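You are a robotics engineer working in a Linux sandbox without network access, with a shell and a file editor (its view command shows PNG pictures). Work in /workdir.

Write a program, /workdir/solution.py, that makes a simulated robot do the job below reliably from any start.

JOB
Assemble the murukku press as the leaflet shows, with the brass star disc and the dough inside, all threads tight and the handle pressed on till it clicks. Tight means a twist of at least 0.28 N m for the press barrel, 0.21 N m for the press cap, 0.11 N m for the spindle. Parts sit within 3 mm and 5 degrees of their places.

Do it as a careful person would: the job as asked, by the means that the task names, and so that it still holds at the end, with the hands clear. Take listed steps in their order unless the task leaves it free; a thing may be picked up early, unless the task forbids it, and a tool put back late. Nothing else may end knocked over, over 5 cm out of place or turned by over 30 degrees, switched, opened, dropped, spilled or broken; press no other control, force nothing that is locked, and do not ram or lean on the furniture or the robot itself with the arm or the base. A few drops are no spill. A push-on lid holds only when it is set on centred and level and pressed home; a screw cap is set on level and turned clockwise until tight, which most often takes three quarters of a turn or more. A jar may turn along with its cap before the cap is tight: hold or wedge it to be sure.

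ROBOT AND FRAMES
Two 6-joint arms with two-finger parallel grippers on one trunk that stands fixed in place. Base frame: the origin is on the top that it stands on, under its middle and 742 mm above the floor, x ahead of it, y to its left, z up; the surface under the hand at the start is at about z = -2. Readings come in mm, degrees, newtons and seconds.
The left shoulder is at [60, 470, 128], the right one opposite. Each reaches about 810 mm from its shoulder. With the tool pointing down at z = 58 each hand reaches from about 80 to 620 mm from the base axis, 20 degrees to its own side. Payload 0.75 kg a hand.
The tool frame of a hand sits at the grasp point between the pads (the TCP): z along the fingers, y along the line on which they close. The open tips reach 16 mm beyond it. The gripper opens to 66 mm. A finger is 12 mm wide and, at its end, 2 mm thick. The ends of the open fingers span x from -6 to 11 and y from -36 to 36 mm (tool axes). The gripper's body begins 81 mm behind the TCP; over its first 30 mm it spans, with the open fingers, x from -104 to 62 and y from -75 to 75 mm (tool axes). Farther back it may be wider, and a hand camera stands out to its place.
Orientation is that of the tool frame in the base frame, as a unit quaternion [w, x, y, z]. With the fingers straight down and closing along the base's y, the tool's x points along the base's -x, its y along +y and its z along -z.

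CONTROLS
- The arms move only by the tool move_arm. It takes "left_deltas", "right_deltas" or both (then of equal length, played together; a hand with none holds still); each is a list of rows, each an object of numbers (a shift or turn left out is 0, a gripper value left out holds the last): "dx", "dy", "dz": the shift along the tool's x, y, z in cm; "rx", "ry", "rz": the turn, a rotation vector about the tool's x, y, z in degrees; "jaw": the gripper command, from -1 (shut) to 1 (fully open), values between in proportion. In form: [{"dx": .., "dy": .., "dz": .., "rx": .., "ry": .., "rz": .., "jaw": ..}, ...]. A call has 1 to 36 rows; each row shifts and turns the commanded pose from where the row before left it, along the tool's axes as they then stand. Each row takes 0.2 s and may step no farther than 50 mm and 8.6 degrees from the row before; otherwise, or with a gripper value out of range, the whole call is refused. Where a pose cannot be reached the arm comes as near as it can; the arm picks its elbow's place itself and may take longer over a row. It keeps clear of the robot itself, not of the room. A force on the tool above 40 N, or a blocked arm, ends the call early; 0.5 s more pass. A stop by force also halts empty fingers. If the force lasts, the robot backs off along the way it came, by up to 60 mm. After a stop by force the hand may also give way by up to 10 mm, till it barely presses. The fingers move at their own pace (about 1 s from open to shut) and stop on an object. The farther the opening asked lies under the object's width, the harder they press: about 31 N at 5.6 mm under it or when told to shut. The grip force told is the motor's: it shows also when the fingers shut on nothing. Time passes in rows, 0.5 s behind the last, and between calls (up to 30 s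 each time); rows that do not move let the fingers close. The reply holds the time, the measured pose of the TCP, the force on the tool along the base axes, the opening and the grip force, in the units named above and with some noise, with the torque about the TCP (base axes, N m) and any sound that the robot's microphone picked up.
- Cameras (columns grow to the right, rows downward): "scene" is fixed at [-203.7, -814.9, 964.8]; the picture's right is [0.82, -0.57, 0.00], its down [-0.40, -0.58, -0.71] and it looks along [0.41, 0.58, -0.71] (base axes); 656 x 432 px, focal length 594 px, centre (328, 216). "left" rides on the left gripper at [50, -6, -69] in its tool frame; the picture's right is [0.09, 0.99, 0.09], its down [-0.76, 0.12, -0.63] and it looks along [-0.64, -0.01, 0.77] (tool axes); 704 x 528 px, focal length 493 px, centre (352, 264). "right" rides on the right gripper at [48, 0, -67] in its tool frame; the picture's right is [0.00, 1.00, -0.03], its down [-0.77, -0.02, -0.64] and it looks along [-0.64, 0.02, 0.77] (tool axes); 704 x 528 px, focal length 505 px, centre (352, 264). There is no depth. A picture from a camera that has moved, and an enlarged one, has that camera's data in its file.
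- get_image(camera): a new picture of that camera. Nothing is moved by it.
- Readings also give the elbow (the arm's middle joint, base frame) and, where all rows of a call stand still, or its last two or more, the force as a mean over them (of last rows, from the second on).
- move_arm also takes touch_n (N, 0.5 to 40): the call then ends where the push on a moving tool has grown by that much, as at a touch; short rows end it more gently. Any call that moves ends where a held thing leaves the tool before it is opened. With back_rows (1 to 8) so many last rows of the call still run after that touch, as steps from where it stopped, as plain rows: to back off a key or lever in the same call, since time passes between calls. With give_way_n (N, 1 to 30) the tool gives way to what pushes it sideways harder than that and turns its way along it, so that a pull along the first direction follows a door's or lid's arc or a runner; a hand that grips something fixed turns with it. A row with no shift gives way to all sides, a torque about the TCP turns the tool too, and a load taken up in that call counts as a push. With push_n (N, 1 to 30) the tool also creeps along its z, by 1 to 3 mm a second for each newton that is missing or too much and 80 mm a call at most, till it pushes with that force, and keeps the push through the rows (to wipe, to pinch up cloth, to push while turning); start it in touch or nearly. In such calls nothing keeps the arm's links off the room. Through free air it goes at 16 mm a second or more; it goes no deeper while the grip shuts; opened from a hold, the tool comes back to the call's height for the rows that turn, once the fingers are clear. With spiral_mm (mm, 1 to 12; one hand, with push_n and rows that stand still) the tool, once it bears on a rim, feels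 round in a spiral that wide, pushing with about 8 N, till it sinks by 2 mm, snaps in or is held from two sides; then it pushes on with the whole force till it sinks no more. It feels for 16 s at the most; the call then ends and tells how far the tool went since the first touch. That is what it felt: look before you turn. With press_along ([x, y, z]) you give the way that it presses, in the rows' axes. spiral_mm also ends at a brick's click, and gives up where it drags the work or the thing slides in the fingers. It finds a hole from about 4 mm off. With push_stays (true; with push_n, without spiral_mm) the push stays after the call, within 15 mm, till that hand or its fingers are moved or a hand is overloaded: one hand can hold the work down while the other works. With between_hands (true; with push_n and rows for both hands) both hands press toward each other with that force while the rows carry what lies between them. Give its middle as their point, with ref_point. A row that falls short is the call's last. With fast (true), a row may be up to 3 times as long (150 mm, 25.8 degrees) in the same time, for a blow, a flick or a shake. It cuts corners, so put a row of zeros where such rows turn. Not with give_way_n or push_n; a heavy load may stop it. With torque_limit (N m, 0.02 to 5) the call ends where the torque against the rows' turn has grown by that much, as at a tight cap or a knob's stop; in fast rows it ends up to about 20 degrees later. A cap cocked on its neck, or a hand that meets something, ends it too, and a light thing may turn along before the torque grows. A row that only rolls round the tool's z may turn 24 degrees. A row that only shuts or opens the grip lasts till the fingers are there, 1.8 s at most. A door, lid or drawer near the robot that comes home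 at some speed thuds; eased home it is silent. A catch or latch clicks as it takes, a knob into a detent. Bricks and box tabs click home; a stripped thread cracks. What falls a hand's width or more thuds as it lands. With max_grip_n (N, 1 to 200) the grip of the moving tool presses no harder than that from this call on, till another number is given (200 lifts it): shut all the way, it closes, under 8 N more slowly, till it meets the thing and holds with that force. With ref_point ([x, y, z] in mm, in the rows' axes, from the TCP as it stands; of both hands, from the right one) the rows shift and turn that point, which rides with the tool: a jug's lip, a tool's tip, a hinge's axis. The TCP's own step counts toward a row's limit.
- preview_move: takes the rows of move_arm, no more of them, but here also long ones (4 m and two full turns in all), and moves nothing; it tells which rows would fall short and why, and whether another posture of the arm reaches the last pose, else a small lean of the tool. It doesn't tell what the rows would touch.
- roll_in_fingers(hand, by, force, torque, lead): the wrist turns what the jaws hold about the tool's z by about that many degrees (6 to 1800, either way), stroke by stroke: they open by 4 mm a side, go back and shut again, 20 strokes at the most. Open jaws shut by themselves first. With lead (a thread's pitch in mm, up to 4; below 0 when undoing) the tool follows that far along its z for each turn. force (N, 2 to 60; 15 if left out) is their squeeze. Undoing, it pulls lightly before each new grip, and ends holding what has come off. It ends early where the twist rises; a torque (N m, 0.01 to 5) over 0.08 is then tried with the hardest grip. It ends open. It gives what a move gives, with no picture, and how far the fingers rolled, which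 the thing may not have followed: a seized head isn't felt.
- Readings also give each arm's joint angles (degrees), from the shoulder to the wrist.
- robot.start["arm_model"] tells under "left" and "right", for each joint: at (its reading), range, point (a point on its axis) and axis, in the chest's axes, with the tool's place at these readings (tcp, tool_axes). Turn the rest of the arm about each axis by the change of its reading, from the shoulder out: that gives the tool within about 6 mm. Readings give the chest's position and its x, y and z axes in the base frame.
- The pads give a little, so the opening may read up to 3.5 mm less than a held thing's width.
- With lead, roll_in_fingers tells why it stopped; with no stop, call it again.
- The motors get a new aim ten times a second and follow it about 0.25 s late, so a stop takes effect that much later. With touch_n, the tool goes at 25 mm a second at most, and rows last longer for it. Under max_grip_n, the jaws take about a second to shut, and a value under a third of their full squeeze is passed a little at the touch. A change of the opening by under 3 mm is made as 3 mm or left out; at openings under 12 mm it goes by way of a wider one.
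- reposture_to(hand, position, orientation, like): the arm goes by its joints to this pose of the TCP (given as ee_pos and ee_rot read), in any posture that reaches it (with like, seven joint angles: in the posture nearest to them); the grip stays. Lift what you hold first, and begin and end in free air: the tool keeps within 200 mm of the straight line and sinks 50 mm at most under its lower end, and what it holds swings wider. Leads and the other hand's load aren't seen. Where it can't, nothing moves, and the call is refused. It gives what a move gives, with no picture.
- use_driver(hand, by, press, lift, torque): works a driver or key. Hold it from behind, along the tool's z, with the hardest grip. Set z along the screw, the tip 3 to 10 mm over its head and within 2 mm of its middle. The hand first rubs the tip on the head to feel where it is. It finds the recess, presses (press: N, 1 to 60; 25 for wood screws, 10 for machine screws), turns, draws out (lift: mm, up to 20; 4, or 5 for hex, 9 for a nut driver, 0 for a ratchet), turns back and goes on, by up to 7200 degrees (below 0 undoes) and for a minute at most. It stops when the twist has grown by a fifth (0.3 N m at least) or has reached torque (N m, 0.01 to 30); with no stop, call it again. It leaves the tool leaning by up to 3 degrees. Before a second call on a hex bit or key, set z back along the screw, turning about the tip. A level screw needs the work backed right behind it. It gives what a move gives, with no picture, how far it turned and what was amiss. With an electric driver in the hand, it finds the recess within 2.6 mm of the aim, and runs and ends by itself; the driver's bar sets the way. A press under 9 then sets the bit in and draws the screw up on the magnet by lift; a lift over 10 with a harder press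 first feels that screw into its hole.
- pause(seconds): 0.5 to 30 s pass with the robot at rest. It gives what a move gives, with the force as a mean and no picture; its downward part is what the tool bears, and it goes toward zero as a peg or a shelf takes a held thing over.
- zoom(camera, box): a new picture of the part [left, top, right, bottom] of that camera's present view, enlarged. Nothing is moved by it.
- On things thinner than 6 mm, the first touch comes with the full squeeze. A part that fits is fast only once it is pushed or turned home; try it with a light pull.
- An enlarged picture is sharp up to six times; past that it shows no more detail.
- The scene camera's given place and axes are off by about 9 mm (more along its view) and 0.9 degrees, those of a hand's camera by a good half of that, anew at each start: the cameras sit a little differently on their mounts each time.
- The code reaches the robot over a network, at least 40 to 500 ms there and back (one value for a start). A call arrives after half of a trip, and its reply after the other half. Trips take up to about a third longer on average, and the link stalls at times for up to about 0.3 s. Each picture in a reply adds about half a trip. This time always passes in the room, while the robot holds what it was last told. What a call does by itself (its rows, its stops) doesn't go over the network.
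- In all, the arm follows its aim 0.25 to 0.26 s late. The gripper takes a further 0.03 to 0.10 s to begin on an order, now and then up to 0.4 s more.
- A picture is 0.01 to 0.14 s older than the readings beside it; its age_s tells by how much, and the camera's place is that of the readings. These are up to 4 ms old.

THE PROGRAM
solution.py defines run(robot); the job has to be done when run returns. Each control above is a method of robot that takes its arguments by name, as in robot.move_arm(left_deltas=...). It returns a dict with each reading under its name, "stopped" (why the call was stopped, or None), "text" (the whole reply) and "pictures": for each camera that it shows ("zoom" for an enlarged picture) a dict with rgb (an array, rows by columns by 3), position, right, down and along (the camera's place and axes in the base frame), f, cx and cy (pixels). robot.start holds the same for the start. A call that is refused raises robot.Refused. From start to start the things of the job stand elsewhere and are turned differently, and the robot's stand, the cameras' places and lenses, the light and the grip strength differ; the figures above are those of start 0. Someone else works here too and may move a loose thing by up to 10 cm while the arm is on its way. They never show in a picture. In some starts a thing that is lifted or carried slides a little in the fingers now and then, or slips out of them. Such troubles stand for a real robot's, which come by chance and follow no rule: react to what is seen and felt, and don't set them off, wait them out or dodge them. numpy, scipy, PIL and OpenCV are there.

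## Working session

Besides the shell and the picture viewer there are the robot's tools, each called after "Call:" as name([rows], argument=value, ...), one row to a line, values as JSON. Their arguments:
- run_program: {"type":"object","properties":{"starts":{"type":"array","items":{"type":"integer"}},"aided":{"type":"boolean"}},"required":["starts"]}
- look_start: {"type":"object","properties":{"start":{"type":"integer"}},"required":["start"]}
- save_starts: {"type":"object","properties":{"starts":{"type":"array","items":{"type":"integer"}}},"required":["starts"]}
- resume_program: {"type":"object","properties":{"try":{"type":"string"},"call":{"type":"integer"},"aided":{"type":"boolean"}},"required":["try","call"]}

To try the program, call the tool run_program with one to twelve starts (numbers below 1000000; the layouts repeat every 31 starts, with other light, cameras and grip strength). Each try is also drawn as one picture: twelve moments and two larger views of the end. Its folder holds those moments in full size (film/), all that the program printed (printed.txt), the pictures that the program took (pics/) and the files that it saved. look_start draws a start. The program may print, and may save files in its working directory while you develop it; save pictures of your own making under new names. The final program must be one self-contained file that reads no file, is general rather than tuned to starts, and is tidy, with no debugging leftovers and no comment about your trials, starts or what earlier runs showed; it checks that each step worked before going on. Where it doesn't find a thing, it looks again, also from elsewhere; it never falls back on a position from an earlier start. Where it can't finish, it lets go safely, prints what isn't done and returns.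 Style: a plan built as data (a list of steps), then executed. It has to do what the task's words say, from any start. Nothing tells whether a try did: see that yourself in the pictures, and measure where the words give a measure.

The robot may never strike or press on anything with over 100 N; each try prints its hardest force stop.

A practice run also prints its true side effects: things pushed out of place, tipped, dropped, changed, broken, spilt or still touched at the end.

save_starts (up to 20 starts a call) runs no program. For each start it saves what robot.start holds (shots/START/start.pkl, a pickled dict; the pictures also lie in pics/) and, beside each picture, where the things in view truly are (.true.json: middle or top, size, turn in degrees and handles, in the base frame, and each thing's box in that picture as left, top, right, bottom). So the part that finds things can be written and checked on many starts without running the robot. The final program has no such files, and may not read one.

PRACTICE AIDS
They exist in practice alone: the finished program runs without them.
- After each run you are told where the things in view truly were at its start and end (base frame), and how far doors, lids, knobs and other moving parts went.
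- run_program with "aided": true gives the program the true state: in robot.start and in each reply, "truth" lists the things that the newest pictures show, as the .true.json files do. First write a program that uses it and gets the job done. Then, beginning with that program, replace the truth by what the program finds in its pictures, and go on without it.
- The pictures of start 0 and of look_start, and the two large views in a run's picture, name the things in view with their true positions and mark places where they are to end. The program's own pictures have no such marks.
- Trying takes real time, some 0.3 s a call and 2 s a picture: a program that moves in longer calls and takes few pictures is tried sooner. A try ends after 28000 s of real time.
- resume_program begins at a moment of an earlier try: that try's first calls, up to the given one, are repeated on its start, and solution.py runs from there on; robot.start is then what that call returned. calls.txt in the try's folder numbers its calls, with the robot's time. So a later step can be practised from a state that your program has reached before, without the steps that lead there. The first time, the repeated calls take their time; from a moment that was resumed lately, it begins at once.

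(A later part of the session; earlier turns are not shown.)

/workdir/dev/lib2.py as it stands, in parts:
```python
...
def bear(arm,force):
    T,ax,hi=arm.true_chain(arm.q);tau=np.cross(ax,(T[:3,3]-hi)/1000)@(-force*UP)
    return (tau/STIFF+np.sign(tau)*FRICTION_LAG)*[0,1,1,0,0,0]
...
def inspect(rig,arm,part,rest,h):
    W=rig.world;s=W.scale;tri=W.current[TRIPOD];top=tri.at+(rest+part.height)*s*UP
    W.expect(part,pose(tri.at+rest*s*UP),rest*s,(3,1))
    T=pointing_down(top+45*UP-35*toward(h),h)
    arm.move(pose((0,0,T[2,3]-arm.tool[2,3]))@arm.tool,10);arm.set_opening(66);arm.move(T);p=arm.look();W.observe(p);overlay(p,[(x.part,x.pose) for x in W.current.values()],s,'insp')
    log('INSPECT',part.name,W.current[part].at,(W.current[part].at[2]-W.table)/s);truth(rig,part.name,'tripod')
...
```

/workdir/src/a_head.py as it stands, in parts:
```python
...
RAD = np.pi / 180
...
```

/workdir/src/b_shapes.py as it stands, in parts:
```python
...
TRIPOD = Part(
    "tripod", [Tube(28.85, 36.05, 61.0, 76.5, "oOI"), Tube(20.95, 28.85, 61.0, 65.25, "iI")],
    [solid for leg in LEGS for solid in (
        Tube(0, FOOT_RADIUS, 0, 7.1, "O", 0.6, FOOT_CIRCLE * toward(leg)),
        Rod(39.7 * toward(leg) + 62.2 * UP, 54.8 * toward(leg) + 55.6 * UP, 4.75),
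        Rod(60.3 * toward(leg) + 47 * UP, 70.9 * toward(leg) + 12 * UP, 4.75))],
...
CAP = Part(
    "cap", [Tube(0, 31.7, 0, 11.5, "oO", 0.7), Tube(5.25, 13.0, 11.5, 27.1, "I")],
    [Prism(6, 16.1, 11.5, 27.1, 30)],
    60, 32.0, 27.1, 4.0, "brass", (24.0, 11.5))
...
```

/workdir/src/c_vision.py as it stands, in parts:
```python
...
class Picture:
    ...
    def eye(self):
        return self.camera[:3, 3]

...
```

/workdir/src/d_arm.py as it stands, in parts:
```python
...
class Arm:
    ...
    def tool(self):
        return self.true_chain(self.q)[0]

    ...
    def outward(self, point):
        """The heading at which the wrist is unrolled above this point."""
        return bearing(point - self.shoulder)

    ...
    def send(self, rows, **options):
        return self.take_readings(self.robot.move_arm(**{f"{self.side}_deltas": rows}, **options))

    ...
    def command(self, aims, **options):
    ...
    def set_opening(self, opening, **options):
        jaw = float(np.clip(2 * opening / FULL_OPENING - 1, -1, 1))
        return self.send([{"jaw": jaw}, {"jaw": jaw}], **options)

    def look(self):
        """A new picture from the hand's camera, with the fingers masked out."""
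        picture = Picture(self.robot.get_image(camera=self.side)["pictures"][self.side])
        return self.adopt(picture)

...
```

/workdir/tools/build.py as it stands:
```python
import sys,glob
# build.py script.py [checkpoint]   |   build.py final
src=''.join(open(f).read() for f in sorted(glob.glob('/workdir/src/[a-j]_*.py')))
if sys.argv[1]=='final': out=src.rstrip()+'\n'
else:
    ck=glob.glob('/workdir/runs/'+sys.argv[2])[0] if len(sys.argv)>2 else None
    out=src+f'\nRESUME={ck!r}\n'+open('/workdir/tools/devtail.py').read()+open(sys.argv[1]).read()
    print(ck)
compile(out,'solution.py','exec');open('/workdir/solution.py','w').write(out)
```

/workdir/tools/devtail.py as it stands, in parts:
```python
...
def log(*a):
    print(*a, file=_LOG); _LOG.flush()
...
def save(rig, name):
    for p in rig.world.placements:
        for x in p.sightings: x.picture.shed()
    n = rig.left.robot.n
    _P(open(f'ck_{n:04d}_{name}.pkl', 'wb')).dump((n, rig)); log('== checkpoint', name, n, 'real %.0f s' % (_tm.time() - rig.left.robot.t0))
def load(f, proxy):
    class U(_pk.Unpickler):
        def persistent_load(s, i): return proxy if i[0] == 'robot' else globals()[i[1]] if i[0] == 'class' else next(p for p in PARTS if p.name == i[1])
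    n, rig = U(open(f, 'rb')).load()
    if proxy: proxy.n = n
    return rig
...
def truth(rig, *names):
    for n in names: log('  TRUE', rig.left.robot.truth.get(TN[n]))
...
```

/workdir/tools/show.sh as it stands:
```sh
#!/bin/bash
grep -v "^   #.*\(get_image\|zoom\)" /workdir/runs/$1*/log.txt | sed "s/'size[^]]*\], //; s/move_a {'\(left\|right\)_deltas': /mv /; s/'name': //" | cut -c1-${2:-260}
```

Call:
resume_program(try="013_start2", call=310, aided=true)

```text
start 2: the program ran to its end; ended at 473 s after 8 calls; force stops 0; side effects: the hand isn't clear of press cap; picture: runs/014_start2/film.png
truly, at the start (base frame, mm): press tripod middle [351.0, -43.0, 29.0], turned -161.0 degrees; star disc middle [242.0, 211.0, 5.0], turned 101.0 degrees; dough roll middle [367.0, 288.0, 24.0], turned 29.0 degrees; piston middle [285.0, -291.0, 7.0], turned 103.0 degrees; press barrel middle [366.0, 183.0, 37.0], turned -47.0 degrees; press cap middle [419.0, -227.0, 9.0], turned 124.0 degrees; spindle middle [458.0, -344.0, 44.0], turned -40.0 degrees; wooden handle middle [320.0, -383.0, 4.0], turned -164.0 degrees; disc tray middle [315.0, 259.0, -2.0], turned -93.0 degrees; noodle disc middle [243.0, 313.0, 5.0], turned -93.0 degrees; murukku press leaflet middle [604.0, 23.0, 124.0], turned -84.0 degrees; spindle tray middle [373.0, -309.0, 8.0], turned -76.0 degrees
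truly, at the end (base frame, mm): press tripod middle [173.0, -32.0, 29.0], turned 82.0 degrees; star disc middle [192.0, -34.0, 58.0], turned -32.0 degrees; press barrel middle [191.0, -34.0, 101.0], turned 20.0 degrees; press cap middle [191.0, -34.0, 155.0], turned -108.0 degrees; spindle middle [458.0, -344.0, 44.0], turned -40.0 degrees; wooden handle middle [320.0, -383.0, 4.0], turned -164.0 degrees; noodle disc middle [243.0, 313.0, 5.0], turned -93.0 degrees; disc tray middle [315.0, 259.0, -2.0], turned -93.0 degrees; spindle tray middle [373.0, -309.0, 8.0], turned -76.0 degrees; murukku press leaflet middle [604.0, 23.0, 124.0], turned -84.0 degrees
```

```bash
cd /workdir && bash tools/show.sh 014 230; ls runs/014*/pics | tail -4
```

```text
   held at [ 1.44  2.87 -0.5 ] lean [-0.41 -1.19] defl [-0.07 -0.95 -0.62  0.14  0.25  0.12]
  TRUE {'press cap', 'centre': [191.0, -33.0, 157.0], 'yaw': -108.0, 'tilt': 4, 'foot_top_z': [140.0, 173.0]}
  TRUE {'press barrel', 'centre': [191.0, -34.0, 101.0], 'yaw': 20.0, 'tilt': 0, 'foot_top_z': [59.0, 143.0]}
   #312 t470 mv 2} p[194.1, -38.3, 171.8] F[-0.8, -1.2, 9.3] M[0.37, -0.19, 0.0] o26.7 g30.4  
   held at [ 1.35  2.92 -0.7 ] lean [-0.42 -1.2 ] defl [ 0.02 -0.6  -0.32 -0.01 -0.05 -0.04]
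  TRUE {'press cap', 'centre': [191.0, -33.0, 157.0], 'yaw': -108.0, 'tilt': 4, 'foot_top_z': [140.0, 173.0]}
held guess [ 1.41 -0.08 30.13] [-0.01  0.   -1.  ] fit (array([ 0.06, -0.26, 29.65]), array([  3.5 ,   0.44, -57.19]), 0.9333333333333333, 0.7741935483870968)
  TRUE {'press cap', 'centre': [191.0, -33.0, 157.0], 'yaw': -108.0, 'tilt': 4, 'foot_top_z': [140.0, 173.0]}
   #315 t473 mv 2} p[194.1, -37.9, 171.7] F[2.2, 5.6, 3.9] M[-0.29, 0.11, 0.01] o39.7 g0.1  
   held at [ 1.35  3.36 -0.78] lean [-0.42 -1.3 ] defl [ 0.02 -0.59 -0.32  0.02 -0.16 -0.03]
  TRUE {'press cap', 'centre': [191.0, -34.0, 155.0], 'yaw': -108.0, 'tilt': 0, 'foot_top_z': [142.0, 169.0]}
== checkpoint capfree 318 real 9 s
369_scene.json
369_scene.png
370_zoom.json
370_zoom.png
```

```bash
cd /workdir && bash tools/show.sh 012 200 | grep -v "mv 1}" | awk 'NR<=140' | grep -v "defl" | cut -c1-170 | head -48; bash tools/show.sh 013 200 | grep "INSPECT\|barrel'" | head -4; python -c "
import pickle;d=pickle.load(open('shots/2/start.pkl','rb'));print(d['arm_model']['right'])"
```

```text
   #125 t220 mv 7} p[187.5, -34.5, 142.5] F[-3.7, 11.3, -5.5] M[-0.09, 0.09, -0.03] o65.8 g0.1  
   #126 t222 mv 2} p[189.5, -34.4, 143.1] F[-1.9, 8.9, 0.8] M[-0.19, -0.15, -0.01] o53.9 g30.2  
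   #127 t223 mv 2} p[189.8, -35.1, 142.6] F[4.2, -10.5, 11.9] M[0.26, 0.1, -0.04] o53.9 g30.3  
   #128 t224 mv 2} p[189.5, -35.0, 142.4] F[-1.2, 0.3, 6.7] M[-0.06, 0.0, 0.1] o53.9 g30.5  
   #129 t226 mv 2} p[189.3, -34.8, 142.2] F[-0.3, 2.7, 7.0] M[0.06, 0.07, 0.1] o53.9 g29.8  
   #130 t226 mv 2} p[189.3, -34.5, 141.8] F[0.4, -0.4, 8.5] M[0.32, 0.1, 0.11] o53.9 g30.0  
   #131 t228 mv 2} p[189.3, -34.2, 141.6] F[-2.3, 5.7, 5.6] M[-0.33, -0.02, 0.15] o53.9 g29.9  
   #132 t229 mv 2} p[189.1, -33.7, 141.5] F[-1.9, 7.5, 5.4] M[-0.42, -0.01, 0.14] o53.9 g30.1  
   #133 t230 mv 2} p[189.2, -33.2, 141.4] F[2.3, -9.4, 15.2] M[-0.22, -0.3, 0.12] o53.9 g30.6  
   #134 t231 mv 2} p[189.8, -32.9, 141.3] F[6.0, -16.0, 19.1] M[0.22, 0.06, 0.1] o53.9 g29.8  
   #135 t232 mv 2} p[190.2, -32.6, 141.2] F[3.4, -6.7, 15.3] M[-0.01, -0.02, 0.11] o53.9 g29.7  
   #136 t233 mv 2} p[190.6, -32.3, 141.0] F[3.8, -6.8, 14.9] M[0.12, 0.01, 0.05] o53.9 g29.6  
   #137 t234 mv 2} p[191.1, -32.2, 140.9] F[1.3, -0.1, 8.8] M[0.41, 0.09, 0.06] o53.9 g29.5  
   #138 t235 mv 2} p[191.7, -32.4, 141.0] F[-1.4, 8.9, 4.5] M[0.32, 0.33, 0.07] o53.9 g30.0  
   #139 t236 mv 2} p[192.1, -32.3, 140.8] F[4.7, -9.2, 13.3] M[0.56, 0.29, 0.03] o53.9 g29.7  
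   #140 t237 mv 2} p[192.4, -32.4, 140.7] F[-0.1, 7.3, 6.5] M[0.45, 0.27, 0.08] o53.9 g29.6  
   #141 t238 mv 2} p[192.7, -33.1, 140.4] F[7.8, -17.8, 18.8] M[0.59, 0.25, 0.06] o53.9 g30.0  
   #142 t239 mv 2} p[193.0, -33.6, 140.2] F[8.0, -20.0, 18.5] M[0.61, 0.19, 0.06] o53.9 g30.0  
   #143 t240 mv 2} p[193.1, -33.6, 140.0] F[4.5, -10.1, 10.1] M[0.27, 0.12, 0.08] o53.9 g29.5  
   #144 t241 mv 2} p[192.9, -33.8, 140.0] F[6.0, -14.1, 12.3] M[0.3, -0.15, 0.06] o53.9 g29.4  
   #145 t242 mv 2} p[192.7, -33.8, 140.2] F[3.4, -11.5, 11.1] M[0.22, -0.04, 0.1] o53.9 g30.3  
  TRUE {'press barrel', 'centre': [192.0, -38.0, 106.0], 'yaw': 30.0, 'tilt': 0, 'foot_top_z': [63.0, 148.0]}
  TRUE {'press tripod', 'centre': [175.0, -37.0, 30.0], 'yaw': 86.0, 'tilt': 0, 'foot_top_z': [-9.0, 68.0]}
   #147 t244 mv 2} p[192.9, -34.6, 139.8] F[7.8, -26.4, 8.9] M[0.93, -0.08, 0.0] o53.9 g30.2  
   #148 t245 mv 2} p[192.5, -33.8, 139.9] F[-1.8, 5.9, -4.0] M[-0.37, -0.21, 0.05] o65.8 g0.1  
== checkpoint stroke 148 real 36 s
   #149 t249 mv 14} p[191.9, -33.5, 141.0] F[3.1, -6.9, 1.9] M[0.35, 0.16, -0.1] o65.8 g0.0  
   #150 t250 mv 2} p[191.4, -33.7, 141.0] F[-5.6, 16.6, -3.9] M[-0.45, 0.0, 0.01] o53.9 g29.9  
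   #151 t251 mv 2} p[191.4, -33.6, 140.7] F[-2.2, 6.7, 7.4] M[0.05, -0.18, -0.03] o53.9 g29.5  
   #152 t253 mv 2} p[191.5, -33.6, 140.6] F[-1.2, 4.3, 7.2] M[0.02, 0.12, 0.1] o53.9 g29.7  
   #153 t254 mv 2} p[191.5, -33.6, 140.6] F[-2.5, 10.1, 6.2] M[-0.1, 0.08, 0.08] o53.9 g29.9  
   #154 t255 mv 2} p[191.5, -33.6, 140.4] F[0.2, -3.0, 9.4] M[0.07, -0.02, 0.06] o53.9 g29.5  
   #155 t256 mv 2} p[191.5, -33.5, 140.4] F[5.3, -15.3, 16.4] M[0.71, 0.14, 0.0] o53.9 g29.8  
   #156 t257 mv 2} p[191.4, -33.5, 140.3] F[2.7, -5.7, 9.7] M[0.23, -0.14, 0.06] o53.9 g30.3  
   #157 t258 mv 2} p[191.4, -33.5, 140.3] F[5.2, -15.5, 16.8] M[0.82, -0.05, 0.06] o53.9 g30.0  
   #158 t259 mv 2} p[191.4, -34.4, 139.9] F[6.0, -21.8, 18.9] M[0.72, -0.18, 0.03] o53.9 g29.7  
   #159 t260 mv 2} p[191.3, -34.4, 139.8] F[5.7, -15.2, 13.4] M[0.21, 0.09, 0.08] o53.9 g30.3  
   #160 t261 mv 2} p[191.3, -34.4, 139.6] F[7.5, -26.3, 19.3] M[0.48, 0.0, 0.04] o53.9 g30.1  
   #161 t262 mv 2} p[191.1, -34.3, 139.5] F[-1.1, 4.9, 6.0] M[-0.54, -0.15, 0.12] o53.9 g29.4  
   #162 t264 mv 2} p[190.9, -34.0, 139.5] F[2.8, -11.8, 11.7] M[0.07, 0.15, 0.11] o53.9 g30.8  
   #163 t265 mv 2} p[190.9, -33.5, 139.5] F[-2.8, 8.9, 3.5] M[-0.29, 0.1, 0.13] o53.9 g29.7  
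   #164 t266 mv 2} p[190.8, -33.3, 139.4] F[0.6, 0.2, 9.3] M[-0.04, 0.32, 0.08] o53.9 g30.0  
   #165 t267 mv 2} p[190.6, -33.1, 139.4] F[-3.5, 8.1, 4.1] M[-0.13, 0.21, 0.12] o53.9 g30.0  
   #166 t268 mv 2} p[190.6, -33.0, 139.3] F[-4.1, 15.0, 2.1] M[-0.2, -0.13, 0.11] o53.9 g29.9  
   #167 t269 mv 2} p[190.6, -32.9, 139.1] F[-1.9, 6.4, 3.8] M[0.06, -0.12, 0.1] o53.9 g29.9  
   #168 t270 mv 2} p[190.5, -32.7, 139.0] F[-2.3, 4.5, 5.2] M[0.19, -0.2, 0.11] o53.9 g29.9  
   #169 t271 mv 2} p[190.5, -32.7, 138.9] F[-0.7, 0.8, 8.1] M[0.55, -0.07, 0.04] o53.9 g30.1  
  TRUE {'press barrel', 'centre': [192.0, -38.0, 104.0], 'yaw': 120.0, 'tilt': 1, 'foot_top_z': [62.0, 147.0]}
INSPECT barrel [193.86 -33.03  60.04] 69.1872158872803
  TRUE {'press barrel', 'centre': [190.0, -36.0, 101.0], 'yaw': 19.0, 'tilt': 0, 'foot_top_z': [59.0, 143.0]}
{'at': [59.92, 14.28, 0.0, 59.77, 0.06, 106.72, 59.85], 'range': [[-175.0, 175.0], [-104.0, 70.0], [0.0, 0.0], [2.0, 178.0], [-175.0, 175.0], [-105.0, 126.0], [-175.0, 175.0]], 'point': [[60.0, -470.0, -48.0], [60.0, -470.0, 0.0], [60.0, -470.0, 0.0], [126.0, -356.0, 276.1], [222.4, -189.6, 331.0], [270.6, -106.4, 358.5], [269.8, -107.6, 253.7]], 'axis': [[0.0, 0.0, 1.0], [-0.8654, 0.5012, 0.0], [0.0, 0.0, 0.0], [-0.8654, 0.5012, 0.0], [0.4819, 0.8321, 0.2747], [-0.8655, 0.5009, 0.001], [-0.0076, -0.0113, -0.9999]], 'slides': [False, False, False, False, False, False, False], 'tcp': [269.1, -108.6, 158.8], 'tool_axes': [[-1.0, -0.0007, 0.0068], [-0.0008, 0.9999, -0.0113], [-0.0068, -0.0113, -0.9999]]}
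```

```bash
cd /workdir && cat >> dev/lib2.py <<'EOF'
def state(rig,arm,held,ref,*names):
    T=arm.tool@held;log('   held at',T[:3,3]-ref,'lean',T[:2,2]/RAD,'defl',arm.q-arm.aim-arm.sag)
    if names: arm.look();truth(rig,*names)
def qroll(arm,angle,pace=8,**opt):
    n=int(abs(angle)/pace-1e-6)+1;sg=np.sign(arm.axes[5]@arm.home_pose[:3,2])
    r=arm.send([{'rz':angle/n}]*n,**opt);arm.aim=arm.aim+np.eye(6)[5]*sg*angle;return -(arm.q[5]-arm.aim[5])*sg
def screw(rig,arm,part,wide,stroke,push,chunk=20,n=8,lim=1.5,**opt):
    for k in range(n):
        back=60*np.floor((170-arm.q[5])/60)
        sg=np.sign(arm.axes[5]@arm.home_pose[:3,2])
        back=60*np.floor((170+sg*arm.q[5])/60)
        if back>0: qroll(arm,-back,20)
        arm.set_opening(0,**opt);arm.command([arm.q-arm.sag+f*bear(arm,push) for f in(.5,1)]);D=[]
        for i in range(stroke//chunk):
            D.append(qroll(arm,chunk))
            if D[-1]>lim: break
        log('STROKE',np.array(D),arm.tool[:3,3],arm.opening)
        arm.look();truth(rig,part.name,'tripod')
        if D[-1]>lim: return True
        arm.command([arm.q-arm.sag]*2);arm.set_opening(wide)
EOF
cat dev/lib2.py - > dev/s6.py <<'EOF'
def script(rig):
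    W=rig.world;s=W.scale;arm=rig.right
    log(arm.q,np.sign(arm.axes[5]@arm.home_pose[:3,2]))
    arm.command([arm.q-arm.sag]*2);arm.set_opening(44)
    screw(rig,arm,CAP,44,240,5)
    save(rig,'captight')
    arm.command([arm.q-arm.sag]*2);arm.set_opening(44)
    h=arm.outward(W.current[TRIPOD].at)
    inspect(rig,arm,CAP,146,h)
    save(rig,'capdone')
EOF
python tools/build.py dev/s6.py '014*/ck_0318*'
```

```text
/workdir/runs/014_start2/ck_0318_capfree.pkl
```

Call:
resume_program(try="014_start2", call=318, aided=true)

```text
start 2: the program ran to its end; ended at 672 s after 151 calls; force stops 0; side effects: none; picture: runs/015_start2/film.png
truly, at the start (base frame, mm): press tripod middle [351.0, -43.0, 29.0], turned -161.0 degrees; star disc middle [242.0, 211.0, 5.0], turned 101.0 degrees; dough roll middle [367.0, 288.0, 24.0], turned 29.0 degrees; piston middle [285.0, -291.0, 7.0], turned 103.0 degrees; press barrel middle [366.0, 183.0, 37.0], turned -47.0 degrees; press cap middle [419.0, -227.0, 9.0], turned 124.0 degrees; spindle middle [458.0, -344.0, 44.0], turned -40.0 degrees; wooden handle middle [320.0, -383.0, 4.0], turned -164.0 degrees; disc tray middle [315.0, 259.0, -2.0], turned -93.0 degrees; noodle disc middle [243.0, 313.0, 5.0], turned -93.0 degrees; murukku press leaflet middle [604.0, 23.0, 124.0], turned -84.0 degrees; spindle tray middle [373.0, -309.0, 8.0], turned -76.0 degrees
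truly, at the end (base frame, mm): press tripod middle [172.0, -32.0, 29.0], turned 83.0 degrees; press barrel middle [190.0, -34.0, 101.0], turned 20.0 degrees; press cap middle [190.0, -34.0, 150.0], turned -52.0 degrees; spindle middle [458.0, -344.0, 44.0], turned -40.0 degrees; wooden handle middle [320.0, -383.0, 4.0], turned -164.0 degrees; noodle disc middle [243.0, 313.0, 5.0], turned -93.0 degrees; disc tray middle [315.0, 259.0, -2.0], turned -93.0 degrees; spindle tray middle [373.0, -309.0, 8.0], turned -76.0 degrees; murukku press leaflet middle [604.0, 23.0, 124.0], turned -84.0 degrees
```

```bash
cd /workdir && bash tools/show.sh 015 230 | grep -v "mv 3} .*g[0-9.]*  $"
```

```text
[  72.93   19.7    73.94   -0.38   87.52 -150.29] 1.0
   #319 t474 mv 2} p[194.4, -38.0, 172.0] F[-0.8, -3.0, 0.9] M[0.05, 0.0, 0.0] o39.7 g0.1  
   #320 t475 mv 2} p[194.4, -38.0, 172.0] F[-0.3, -3.1, -0.1] M[0.03, -0.04, 0.03] o43.8 g0.0  
   #321 t477 mv 2} p[194.5, -38.0, 172.0] F[0.8, -3.8, 0.2] M[0.26, -0.11, 0.0] o26.7 g30.1  
   #322 t478 mv 2} p[194.6, -38.1, 172.0] F[3.6, 8.5, 19.0] M[-0.2, 0.15, 0.03] o26.7 g30.0  
STROKE [0.57 0.73 0.73 0.71 0.4  0.72 0.5  0.54 0.51 0.49 0.61 0.73] [193.78 -31.34 171.35] 26.7
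  TRUE {'press cap', 'centre': [191.0, -34.0, 154.0], 'yaw': 13.0, 'tilt': 0, 'foot_top_z': [141.0, 167.0]}
  TRUE {'press tripod', 'centre': [173.0, -32.0, 29.0], 'yaw': 82.0, 'tilt': 0, 'foot_top_z': [-9.0, 67.0]}
   #336 t494 mv 2} p[193.4, -38.1, 170.2] F[2.1, 6.9, 6.4] M[-0.32, 0.07, -0.1] o26.7 g29.7  
   #337 t496 mv 2} p[193.5, -37.7, 170.2] F[1.0, 7.1, 3.2] M[-0.38, 0.09, -0.01] o43.8 g0.1  
   #338 t499 mv 12} p[193.3, -37.9, 168.1] F[3.3, 8.3, 5.0] M[-0.29, 0.2, -0.03] o43.8 g0.0  
   #339 t500 mv 2} p[193.8, -38.4, 167.9] F[-0.4, -0.4, 0.4] M[-0.04, -0.1, -0.03] o26.7 g30.2  
   #340 t501 mv 2} p[193.6, -38.6, 168.2] F[4.3, 14.8, 21.0] M[-0.4, 0.05, -0.04] o26.7 g30.5  
STROKE [0.51 0.67 0.69 0.63 0.55 0.81 0.61 0.53 0.35 0.53 0.6  0.54] [194.76 -31.54 167.36] 26.7
  TRUE {'press cap', 'centre': [191.0, -34.0, 153.0], 'yaw': 133.0, 'tilt': 0, 'foot_top_z': [140.0, 166.0]}
  TRUE {'press tripod', 'centre': [173.0, -32.0, 29.0], 'yaw': 82.0, 'tilt': 0, 'foot_top_z': [-9.0, 67.0]}
   #354 t518 mv 2} p[194.5, -38.3, 166.2] F[-4.0, -9.7, -0.2] M[0.19, -0.14, -0.01] o26.7 g30.2  
   #355 t519 mv 2} p[194.6, -37.8, 166.2] F[2.4, 6.6, 3.8] M[-0.36, 0.07, -0.05] o43.8 g0.0  
   #356 t523 mv 12} p[192.9, -38.9, 166.0] F[2.2, 9.8, 11.0] M[-0.45, 0.05, -0.11] o44.1 g0.5  
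   #357 t524 mv 2} p[194.1, -38.1, 166.0] F[0.9, 6.7, 7.5] M[-0.26, 0.02, -0.02] o30.4 g30.2  
   #358 t525 mv 2} p[194.4, -37.8, 165.9] F[2.9, 8.6, 16.6] M[-0.37, 0.07, 0.05] o29.9 g29.8  
STROKE [0.57 0.46 0.5  0.28 0.48 0.27 0.28 0.11 0.4  0.59 0.31 0.47] [192.95 -31.43 166.1 ] 29.0
  TRUE {'press cap', 'centre': [191.0, -34.0, 152.0], 'yaw': -32.0, 'tilt': 0, 'foot_top_z': [139.0, 165.0]}
  TRUE {'press tripod', 'centre': [173.0, -32.0, 29.0], 'yaw': 82.0, 'tilt': 0, 'foot_top_z': [-9.0, 67.0]}
   #372 t542 mv 2} p[192.6, -38.2, 164.9] F[-2.0, -1.7, 2.2] M[-0.33, 0.01, 0.07] o29.0 g29.9  
   #373 t543 mv 2} p[192.8, -37.8, 164.8] F[-1.3, -0.6, 0.6] M[0.08, -0.04, -0.04] o43.8 g0.2  
   #374 t546 mv 12} p[192.3, -40.0, 166.1] F[-1.4, -2.1, 7.4] M[-0.34, -0.18, -0.06] o44.4 g1.5  
   #375 t547 mv 2} p[193.5, -38.5, 165.9] F[-0.4, -2.1, 0.8] M[-0.18, -0.3, -0.03] o26.7 g30.1  
   #376 t548 mv 2} p[193.6, -38.5, 165.9] F[1.1, 4.5, 14.8] M[-0.06, -0.06, 0.1] o26.7 g29.9  
STROKE [0.44 0.26 0.16 0.11 0.41 0.23 0.04 0.21 0.1  0.22 0.25 0.26] [194.79 -31.87 165.71] 26.7
  TRUE {'press cap', 'centre': [191.0, -34.0, 152.0], 'yaw': -47.0, 'tilt': 0, 'foot_top_z': [138.0, 165.0]}
  TRUE {'press tripod', 'centre': [173.0, -32.0, 29.0], 'yaw': 82.0, 'tilt': 0, 'foot_top_z': [-9.0, 67.0]}
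   #390 t565 mv 2} p[194.4, -38.7, 164.5] F[4.7, 10.7, 9.9] M[-0.96, 0.24, 0.01] o26.7 g30.2  
   #391 t567 mv 2} p[194.3, -38.2, 164.9] F[-1.4, -0.8, -1.0] M[0.31, -0.13, 0.0] o43.8 g0.0  
   #392 t570 mv 12} p[193.6, -39.0, 165.0] F[-1.7, -9.1, -2.0] M[0.09, 0.03, 0.01] o43.8 g0.0  
   #393 t571 mv 2} p[193.3, -38.8, 165.0] F[-3.8, -10.8, -0.2] M[0.21, -0.09, 0.02] o26.7 g29.9  
   #394 t572 mv 2} p[193.4, -38.8, 165.0] F[0.9, -0.2, 12.3] M[-0.17, 0.11, 0.07] o26.7 g30.2  
STROKE [ 0.32  0.46  0.21  0.3   0.16  0.01  0.21  0.12  0.11  0.32 -0.04 -0.29] [194.66 -32.   164.54] 26.7
  TRUE {'press cap', 'centre': [190.0, -34.0, 151.0], 'yaw': 72.0, 'tilt': 0, 'foot_top_z': [137.0, 164.0]}
  TRUE {'press tripod', 'centre': [173.0, -32.0, 29.0], 'yaw': 83.0, 'tilt': 0, 'foot_top_z': [-9.0, 67.0]}
   #408 t589 mv 2} p[194.3, -38.8, 163.3] F[-1.5, -0.9, 3.2] M[-0.23, -0.08, 0.07] o26.7 g29.9  
   #409 t590 mv 2} p[194.4, -38.2, 163.6] F[0.0, -0.2, 1.9] M[0.23, -0.07, 0.07] o43.8 g0.1  
   #410 t593 mv 12} p[193.5, -39.1, 164.7] F[2.2, 7.7, 10.5] M[-0.5, 0.07, -0.04] o44.1 g0.4  
   #411 t595 mv 2} p[193.6, -38.7, 164.7] F[-1.0, -2.1, 0.6] M[0.17, -0.06, 0.0] o26.7 g29.9  
   #412 t596 mv 2} p[193.7, -38.7, 164.7] F[0.9, 4.1, 12.9] M[0.13, -0.06, 0.08] o26.7 g29.9  
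STROKE [-0.06 -0.11 -0.05  0.18 -0.01 -0.01  0.08  0.07  0.2   0.19 -0.01 -0.26] [193.88 -31.99 164.42] 27.0
  TRUE {'press cap', 'centre': [190.0, -34.0, 151.0], 'yaw': 71.0, 'tilt': 0, 'foot_top_z': [137.0, 164.0]}
  TRUE {'press tripod', 'centre': [172.0, -32.0, 29.0], 'yaw': 83.0, 'tilt': 0, 'foot_top_z': [-9.0, 67.0]}
   #426 t612 mv 2} p[193.5, -38.8, 163.1] F[-2.4, -10.1, 0.2] M[-0.12, -0.09, 0.08] o27.0 g29.9  
   #427 t614 mv 2} p[193.5, -38.3, 163.5] F[-0.5, -0.8, -1.1] M[0.35, -0.1, 0.0] o43.8 g0.0  
   #428 t617 mv 12} p[193.0, -40.3, 164.2] F[2.8, 7.7, 11.4] M[-0.57, 0.12, -0.11] o44.4 g1.6  
   #429 t618 mv 2} p[193.5, -38.8, 164.6] F[-3.1, -7.8, 1.6] M[0.16, -0.41, -0.1] o26.7 g29.9  
   #430 t619 mv 2} p[193.6, -38.9, 164.6] F[2.5, 4.2, 12.4] M[0.0, -0.06, 0.09] o26.7 g29.8  
STROKE [-0.08 -0.27 -0.11 -0.07  0.01 -0.19  0.02 -0.06  0.03  0.19 -0.22 -0.16] [194.07 -31.98 164.21] 26.7
  TRUE {'press cap', 'centre': [190.0, -34.0, 150.0], 'yaw': 10.0, 'tilt': 0, 'foot_top_z': [137.0, 164.0]}
  TRUE {'press tripod', 'centre': [172.0, -32.0, 29.0], 'yaw': 83.0, 'tilt': 0, 'foot_top_z': [-9.0, 67.0]}
   #444 t636 mv 2} p[193.7, -38.7, 163.0] F[2.6, 6.0, 6.8] M[-0.41, 0.05, 0.08] o26.7 g29.9  
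   #445 t637 mv 2} p[193.5, -38.0, 163.4] F[-1.2, -0.8, -1.4] M[0.35, -0.1, -0.01] o43.8 g0.0  
   #446 t640 mv 12} p[192.8, -40.2, 163.9] F[0.2, 0.9, 7.9] M[-0.51, 0.12, -0.1] o44.4 g1.4  
   #447 t642 mv 2} p[193.5, -38.7, 164.0] F[1.2, -0.5, 2.4] M[0.06, 0.01, -0.08] o27.0 g30.0  
   #448 t643 mv 2} p[193.6, -38.7, 163.9] F[3.0, 3.2, 15.6] M[0.02, -0.03, 0.07] o27.0 g30.0  
STROKE [-0.1   0.12 -0.07 -0.47 -0.3  -0.34 -0.29 -0.18 -0.03 -0.23 -0.29 -0.29] [193.15 -31.89 163.96] 27.0
  TRUE {'press cap', 'centre': [190.0, -34.0, 150.0], 'yaw': -52.0, 'tilt': 0, 'foot_top_z': [137.0, 163.0]}
  TRUE {'press tripod', 'centre': [172.0, -32.0, 29.0], 'yaw': 83.0, 'tilt': 0, 'foot_top_z': [-9.0, 67.0]}
   #462 t659 mv 2} p[192.9, -38.7, 162.6] F[-1.6, -4.7, 0.4] M[-0.25, 0.01, 0.06] o27.0 g30.2  
   #463 t661 mv 2} p[193.1, -37.7, 162.8] F[-0.1, -1.6, -2.2] M[0.32, -0.08, -0.02] o43.8 g0.0  
== checkpoint captight 463 real 390 s
   #464 t662 mv 2} p[193.1, -37.8, 162.8] F[0.3, -1.6, 0.9] M[-0.04, 0.0, 0.05] o43.8 g0.0  
   #465 t663 mv 2} p[193.1, -37.8, 162.8] F[0.2, -2.0, 0.8] M[-0.08, 0.01, 0.02] o43.8 g0.1  
   #466 t665 mv 7} p[193.1, -38.0, 201.4] F[-2.2, -11.9, -6.9] M[0.32, -0.11, 0.08] o43.8 g0.0  
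   #467 t667 mv 2} p[193.0, -38.1, 201.5] F[-1.6, -8.2, -4.9] M[0.3, -0.12, 0.01] o65.8 g0.0  
   #468 t671 mv 16} p[183.8, -73.4, 203.6] F[4.7, 17.6, 3.7] M[0.13, -0.03, -0.02] o65.8 g0.0  
  seen cap:0.97/1.0 | cost 164.1 s 0.983 table -8.0 new [] slack [-0.   -0.   -0.01 -0.   -0.   -0.  ] 0.6s
INSPECT cap [193.64 -32.15 136.75] 147.22801323914186
  TRUE {'press cap', 'centre': [190.0, -34.0, 150.0], 'yaw': -52.0, 'tilt': 0, 'foot_top_z': [137.0, 163.0]}
  TRUE {'press tripod', 'centre': [172.0, -32.0, 29.0], 'yaw': 83.0, 'tilt': 0, 'foot_top_z': [-9.0, 67.0]}
== checkpoint capdone 469 real 399 s
```

```bash
cd /workdir && sed -n '322,325p' runs/015*/calls.txt | cut -c1-300; grep -h "preview\|STOP" runs/0*/log.txt | cut -c1-330 | head -20; grep -h -A3 "repost" runs/0*/log.txt | cut -c1-250 | head -12
```

```text
322 477.9 s move_arm
323 479.1 s move_arm
324 480.4 s move_arm
325 481.7 s move_arm
   #125 t246 roll_i {'hand': 'left', 'by': 1200, 'force': 20, 'torque': 0.36, 'lead': 2} p[186.9, -32.2, 181.7] F[-5.6, 19.2, -9.6] M[-0.42, -0.04, 0.09] o66.1 g0.1 STOP:the force on the tool changed by as much as was asked; the commanded pose is now the measured one ['stopped: the force on the tool changed by as much as was ask
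   #127 t247 repost {'hand': 'left'} p[185.4, -32.1, 181.1] F[3.9, -11.9, 7.0] M[0.21, -0.03, -0.01] o66.1 g0.1  
   #128 t252 move_a {'left_deltas': 22} p[177.1, -23.9, 132.7] F[9.3, -23.2, 5.5] M[0.34, 0.14, -0.06] o66.1 g0.0  
   #129 t253 move_a {'left_deltas': 2} p[182.9, -30.1, 141.6] F[-7.5, 25.4, -7.9] M[-0.28, -0.19, 0.04] o66.1 g0.0  
   #130 t254 move_a {'left_deltas': 2} p[186.8, -33.0, 141.0] F[-7.6, 24.8, -7.3] M[-0.34, -0.17, 0.08] o66.1 g0.0  
```

```bash
cd /workdir && cat tools/plot.py; wc -l runs/*/moves.jsonl; cat > tmp/mv.py <<'EOF'
import json,glob,numpy as np
np.set_printoptions(suppress=True,linewidth=200,precision=2)
R=[json.loads(l) for f in sorted(glob.glob('runs/*/moves.jsonl')) if f[5:8] in('008','009','013') for l in open(f)]
for r in [r for r in R if r['side']=='right'][:70]:
    q0,q,A=np.array(r['q0']),np.array(r['q']),np.array([r['a0']]+r['aims'])
    print(r['n'],len(A)-1,'q',q[1:3].round(0),'dq',(q-q0)[:5],'last',(A[-1]-A[-2])[1:3],'q-aim',(q-A[-1])[:5],int(r['grip']))
EOF
python tmp/mv.py
```

```text
import numpy as np,cv2
def scatter(series,w=500,h=330,title='',line=False):
    im=np.full((h,w,3),255,np.uint8);X=np.concatenate([s[0] for s in series]);Y=np.concatenate([s[1] for s in series])
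    x0,x1,y0,y1=X.min(),X.max()+1e-9,Y.min(),Y.max()+1e-9
    px=lambda x,y:(int(45+(x-x0)/(x1-x0)*(w-60)),int(h-25-(y-y0)/(y1-y0)*(h-45)))
    def ticks(a,b):
        st=10**np.floor(np.log10((b-a)/4));st*=5 if (b-a)/st>20 else 2 if (b-a)/st>9 else 1
        return np.arange(np.ceil(a/st),np.floor(b/st)+1)*st
    for t in ticks(x0,x1): cv2.line(im,px(t,y0),px(t,y1),(220,220,220));cv2.putText(im,'%g'%round(t,5),(px(t,y0)[0]-10,h-8),0,.35,(0,0,0))
    for t in ticks(y0,y1): cv2.line(im,px(x0,t),px(x1,t),(220,220,220));cv2.putText(im,'%g'%round(t,5),(2,px(x0,t)[1]+3),0,.35,(0,0,0))
    C=[(220,0,0),(0,0,220),(0,150,0),(200,130,0),(150,0,150),(0,150,150),(0,0,0),(120,120,120)]
    for k,s in enumerate(series):
        P=[px(x,y) for x,y in zip(*s[:2])]
        for p in P: cv2.circle(im,p,2,C[k%8],-1)
        if line and P: cv2.polylines(im,[np.array(P)],False,C[k%8])
    cv2.putText(im,title,(50,13),0,.45,(0,0,0));return im
    30 runs/009_start2/moves.jsonl
     5 runs/010_start2/moves.jsonl
    35 runs/011_start2/moves.jsonl
     7 runs/012_start2/moves.jsonl
    67 runs/013_start2/moves.jsonl
     1 runs/014_start2/moves.jsonl
    20 runs/015_start2/moves.jsonl
   165 total
254 12 q [15. 78.] dq [ 37.88  42.38 -41.11  -1.09  -0.02] last [ 1.07 -1.43] q-aim [-0.14 -0.73  0.51 -0.07 -0.29] 0
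257 12 q [-10. 127.] dq [-36.52 -24.99  49.14   0.94 -24.45] last [-0.12  0.51] q-aim [-0.04  0.69 -0.23  0.4   0.11] 0
260 8 q [ -1. 127.] dq [ 1.92  9.29 -0.1  -0.33 -8.89] last [ 0.33 -0.04] q-aim [-0.3  -1.03  0.71  0.74 -0.1 ] 0
262 7 q [  3. 129.] dq [ 0.15  3.68  1.72 -0.33 -4.67] last [0.15 0.07] q-aim [-0.25 -0.87 -0.34  0.6   0.46] 0
263 2 q [  3. 129.] dq [ 0.    0.31  0.03 -0.04 -0.62] last [ 0.21 -0.13] q-aim [-0.22 -0.98 -0.04  0.51  0.13] 0
264 2 q [  3. 129.] dq [0.07 0.04 0.04 0.05 0.5 ] last [-0.22 -0.04] q-aim [-0.14 -0.51  0.07  0.28 -0.02] 0
265 2 q [  3. 129.] dq [ 0.   -0.02  0.    0.24 -0.63] last [-0.08 -0.01] q-aim [-0.08 -0.37  0.08  0.61  0.21] 0
266 2 q [  3. 129.] dq [-0.24 -0.01 -0.02  0.15  0.42] last [-0.06 -0.01] q-aim [-0.14 -0.26  0.09  0.56 -0.05] 0
268 7 q [ -3. 125.] dq [ 0.01 -5.49 -3.77  0.02  9.51] last [-0.2  -0.17] q-aim [-0.18  0.89  0.48  0.48 -0.07] 29
270 6 q [-11. 111.] dq [ -0.24  -8.27 -14.48  -0.01  22.5 ] last [-0.2  -0.91] q-aim [-0.57  0.77  0.72  0.55 -0.51] 29
271 12 q [20. 71.] dq [ 35.    31.27 -39.6   -0.9    8.73] last [ 0.93 -1.43] q-aim [-0.37 -1.16  1.45 -0.26 -0.71] 29
272 4 q [21. 71.] dq [ 0.18  0.78  0.02  0.58 -0.78] last [0.04 0.05] q-aim [ 0.01 -0.67 -0.07 -0.6   0.16] 30
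273 2 q [21. 71.] dq [ 0.02 -0.01  0.04 -0.    0.02] last [-0.14 -0.17] q-aim [ 0.08 -0.4   0.31 -0.43 -0.74] 29
274 2 q [21. 71.] dq [-0.02 -0.04  0.06 -0.01  0.58] last [-0.11 -0.03] q-aim [ 0.19 -0.23  0.43 -0.4  -0.41] 30
275 2 q [21. 71.] dq [-0.1   0.01 -0.04 -0.01 -0.3 ] last [-0.07  0.  ] q-aim [ 0.25 -0.08  0.38 -0.38  0.12] 29
276 13 q [21. 77.] dq [-0.29  0.34  5.7   0.52 -6.43] last [0.01 0.1 ] q-aim [ 0.15 -0.81 -0.   -0.31  0.21] 30
279 13 q [21. 68.] dq [-0.03 -0.27 -8.6  -0.01  9.28] last [ 0.03 -0.18] q-aim [ 0.1   1.22  0.69 -0.37 -0.28] 0
282 13 q [17. 92.] dq [-41.53  -4.23  23.79   0.05 -21.6 ] last [ 0.35 -0.2 ] q-aim [ 0.17 -0.52  0.72  0.5  -0.22] 0
285 8 q [22. 94.] dq [ 2.93  5.14  1.27 -0.35 -5.98] last [0.19 0.01] q-aim [-0.16 -0.73  0.16  0.8  -0.25] 0
287 7 q [25. 95.] dq [ 0.    2.74  1.45 -0.39 -3.89] last [0.11 0.06] q-aim [-0.29 -0.46 -0.06  0.76 -0.08] 0
288 2 q [25. 95.] dq [ 0.12  0.03 -0.   -0.02 -0.02] last [-0.17  0.1 ] q-aim [-0.25 -0.09 -0.26  0.64  0.26] 0
290 7 q [22. 91.] dq [-0.03 -2.86 -3.67  0.05  7.14] last [-0.13 -0.16] q-aim [-0.3   2.02  0.3   0.67 -0.33] 30
292 7 q [16. 76.] dq [ -0.01  -5.62 -15.42  -0.12  21.2 ] last [-0.05 -0.85] q-aim [-0.35  1.51  0.58  0.51 -0.11] 29
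293 21 q [19. 71.] dq [39.17  2.93 -4.97 -0.25  1.37] last [ 0.26 -0.39] q-aim [-0.1  -0.61  0.47 -0.12 -0.17] 30
294 5 q [20. 73.] dq [-0.2   0.4   1.93  0.26 -1.76] last [0.04 0.08] q-aim [-0.01 -0.67  0.25 -0.2  -0.05] 30
295 2 q [20. 73.] dq [ 0.   -0.02  0.05  0.03 -0.25] last [-0.24 -0.01] q-aim [-0.05 -0.22  0.32 -0.26  0.05] 30
296 2 q [20. 73.] dq [0. 0. 0. 0. 0.] last [-0.11 -0.03] q-aim [-0.06  0.    0.38 -0.42 -0.08] 29
297 2 q [20. 73.] dq [ 0.03 -0.01 -0.01  0.35  0.02] last [-0.05 -0.03] q-aim [-0.04  0.09  0.42 -0.2  -0.12] 30
298 2 q [20. 73.] dq [-0.03 -0.01  0.03 -0.42  0.  ] last [-0.03 -0.02] q-aim [-0.11  0.14  0.5  -0.12 -0.18] 30
299 2 q [20. 73.] dq [-0.02 -0.01 -0.01  0.39 -0.04] last [-0.02  0.01] q-aim [-0.1   0.17  0.46 -0.18  0.09] 30
300 2 q [20. 73.] dq [-0.01  0.01 -0.01 -0.34  0.03] last [-0.01 -0.01] q-aim [-0.09  0.2   0.47 -0.15  0.03] 29
301 2 q [20. 73.] dq [-0.01  0.04 -0.01  0.4  -0.13] last [ 0.   -0.01] q-aim [-0.09  0.23  0.48 -0.18 -0.2 ] 29
302 2 q [20. 73.] dq [ 0.04 -0.01  0.01 -0.43  0.03] last [ 0.02 -0.  ] q-aim [-0.04  0.19  0.49 -0.21 -0.49] 29
303 2 q [20. 73.] dq [0.01 0.   0.03 0.38 0.11] last [-0.01  0.  ] q-aim [-0.07  0.21  0.52 -0.22 -0.47] 30
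304 2 q [20. 73.] dq [-0.04 -0.01  0.   -0.39 -0.1 ] last [0.   0.02] q-aim [-0.12  0.19  0.49 -0.17  0.05] 30
305 2 q [20. 73.] dq [ 0.03 -0.   -0.05  0.37 -0.21] last [-0.01  0.  ] q-aim [-0.05  0.2   0.43 -0.28 -0.29] 30
306 2 q [20. 73.] dq [-0.07  0.01  0.02 -0.34  0.13] last [-0.   -0.03] q-aim [-0.15  0.22  0.51 -0.2  -0.65] 29
307 2 q [20. 73.] dq [-0.02  0.   -0.03  0.38  0.73] last [0.01 0.01] q-aim [-0.1   0.21  0.46 -0.35  0.01] 30
308 2 q [20. 73.] dq [-0.02 -0.01 -0.1  -0.   -0.49] last [ 0.   -0.01] q-aim [-0.1   0.2   0.39 -0.31  0.41] 30
309 7 q [20. 74.] dq [ 0.04 -0.07  1.04 -0.2  -1.9 ] last [0.02 0.07] q-aim [-0.18 -1.1  -0.59 -0.13  0.28] 30
```

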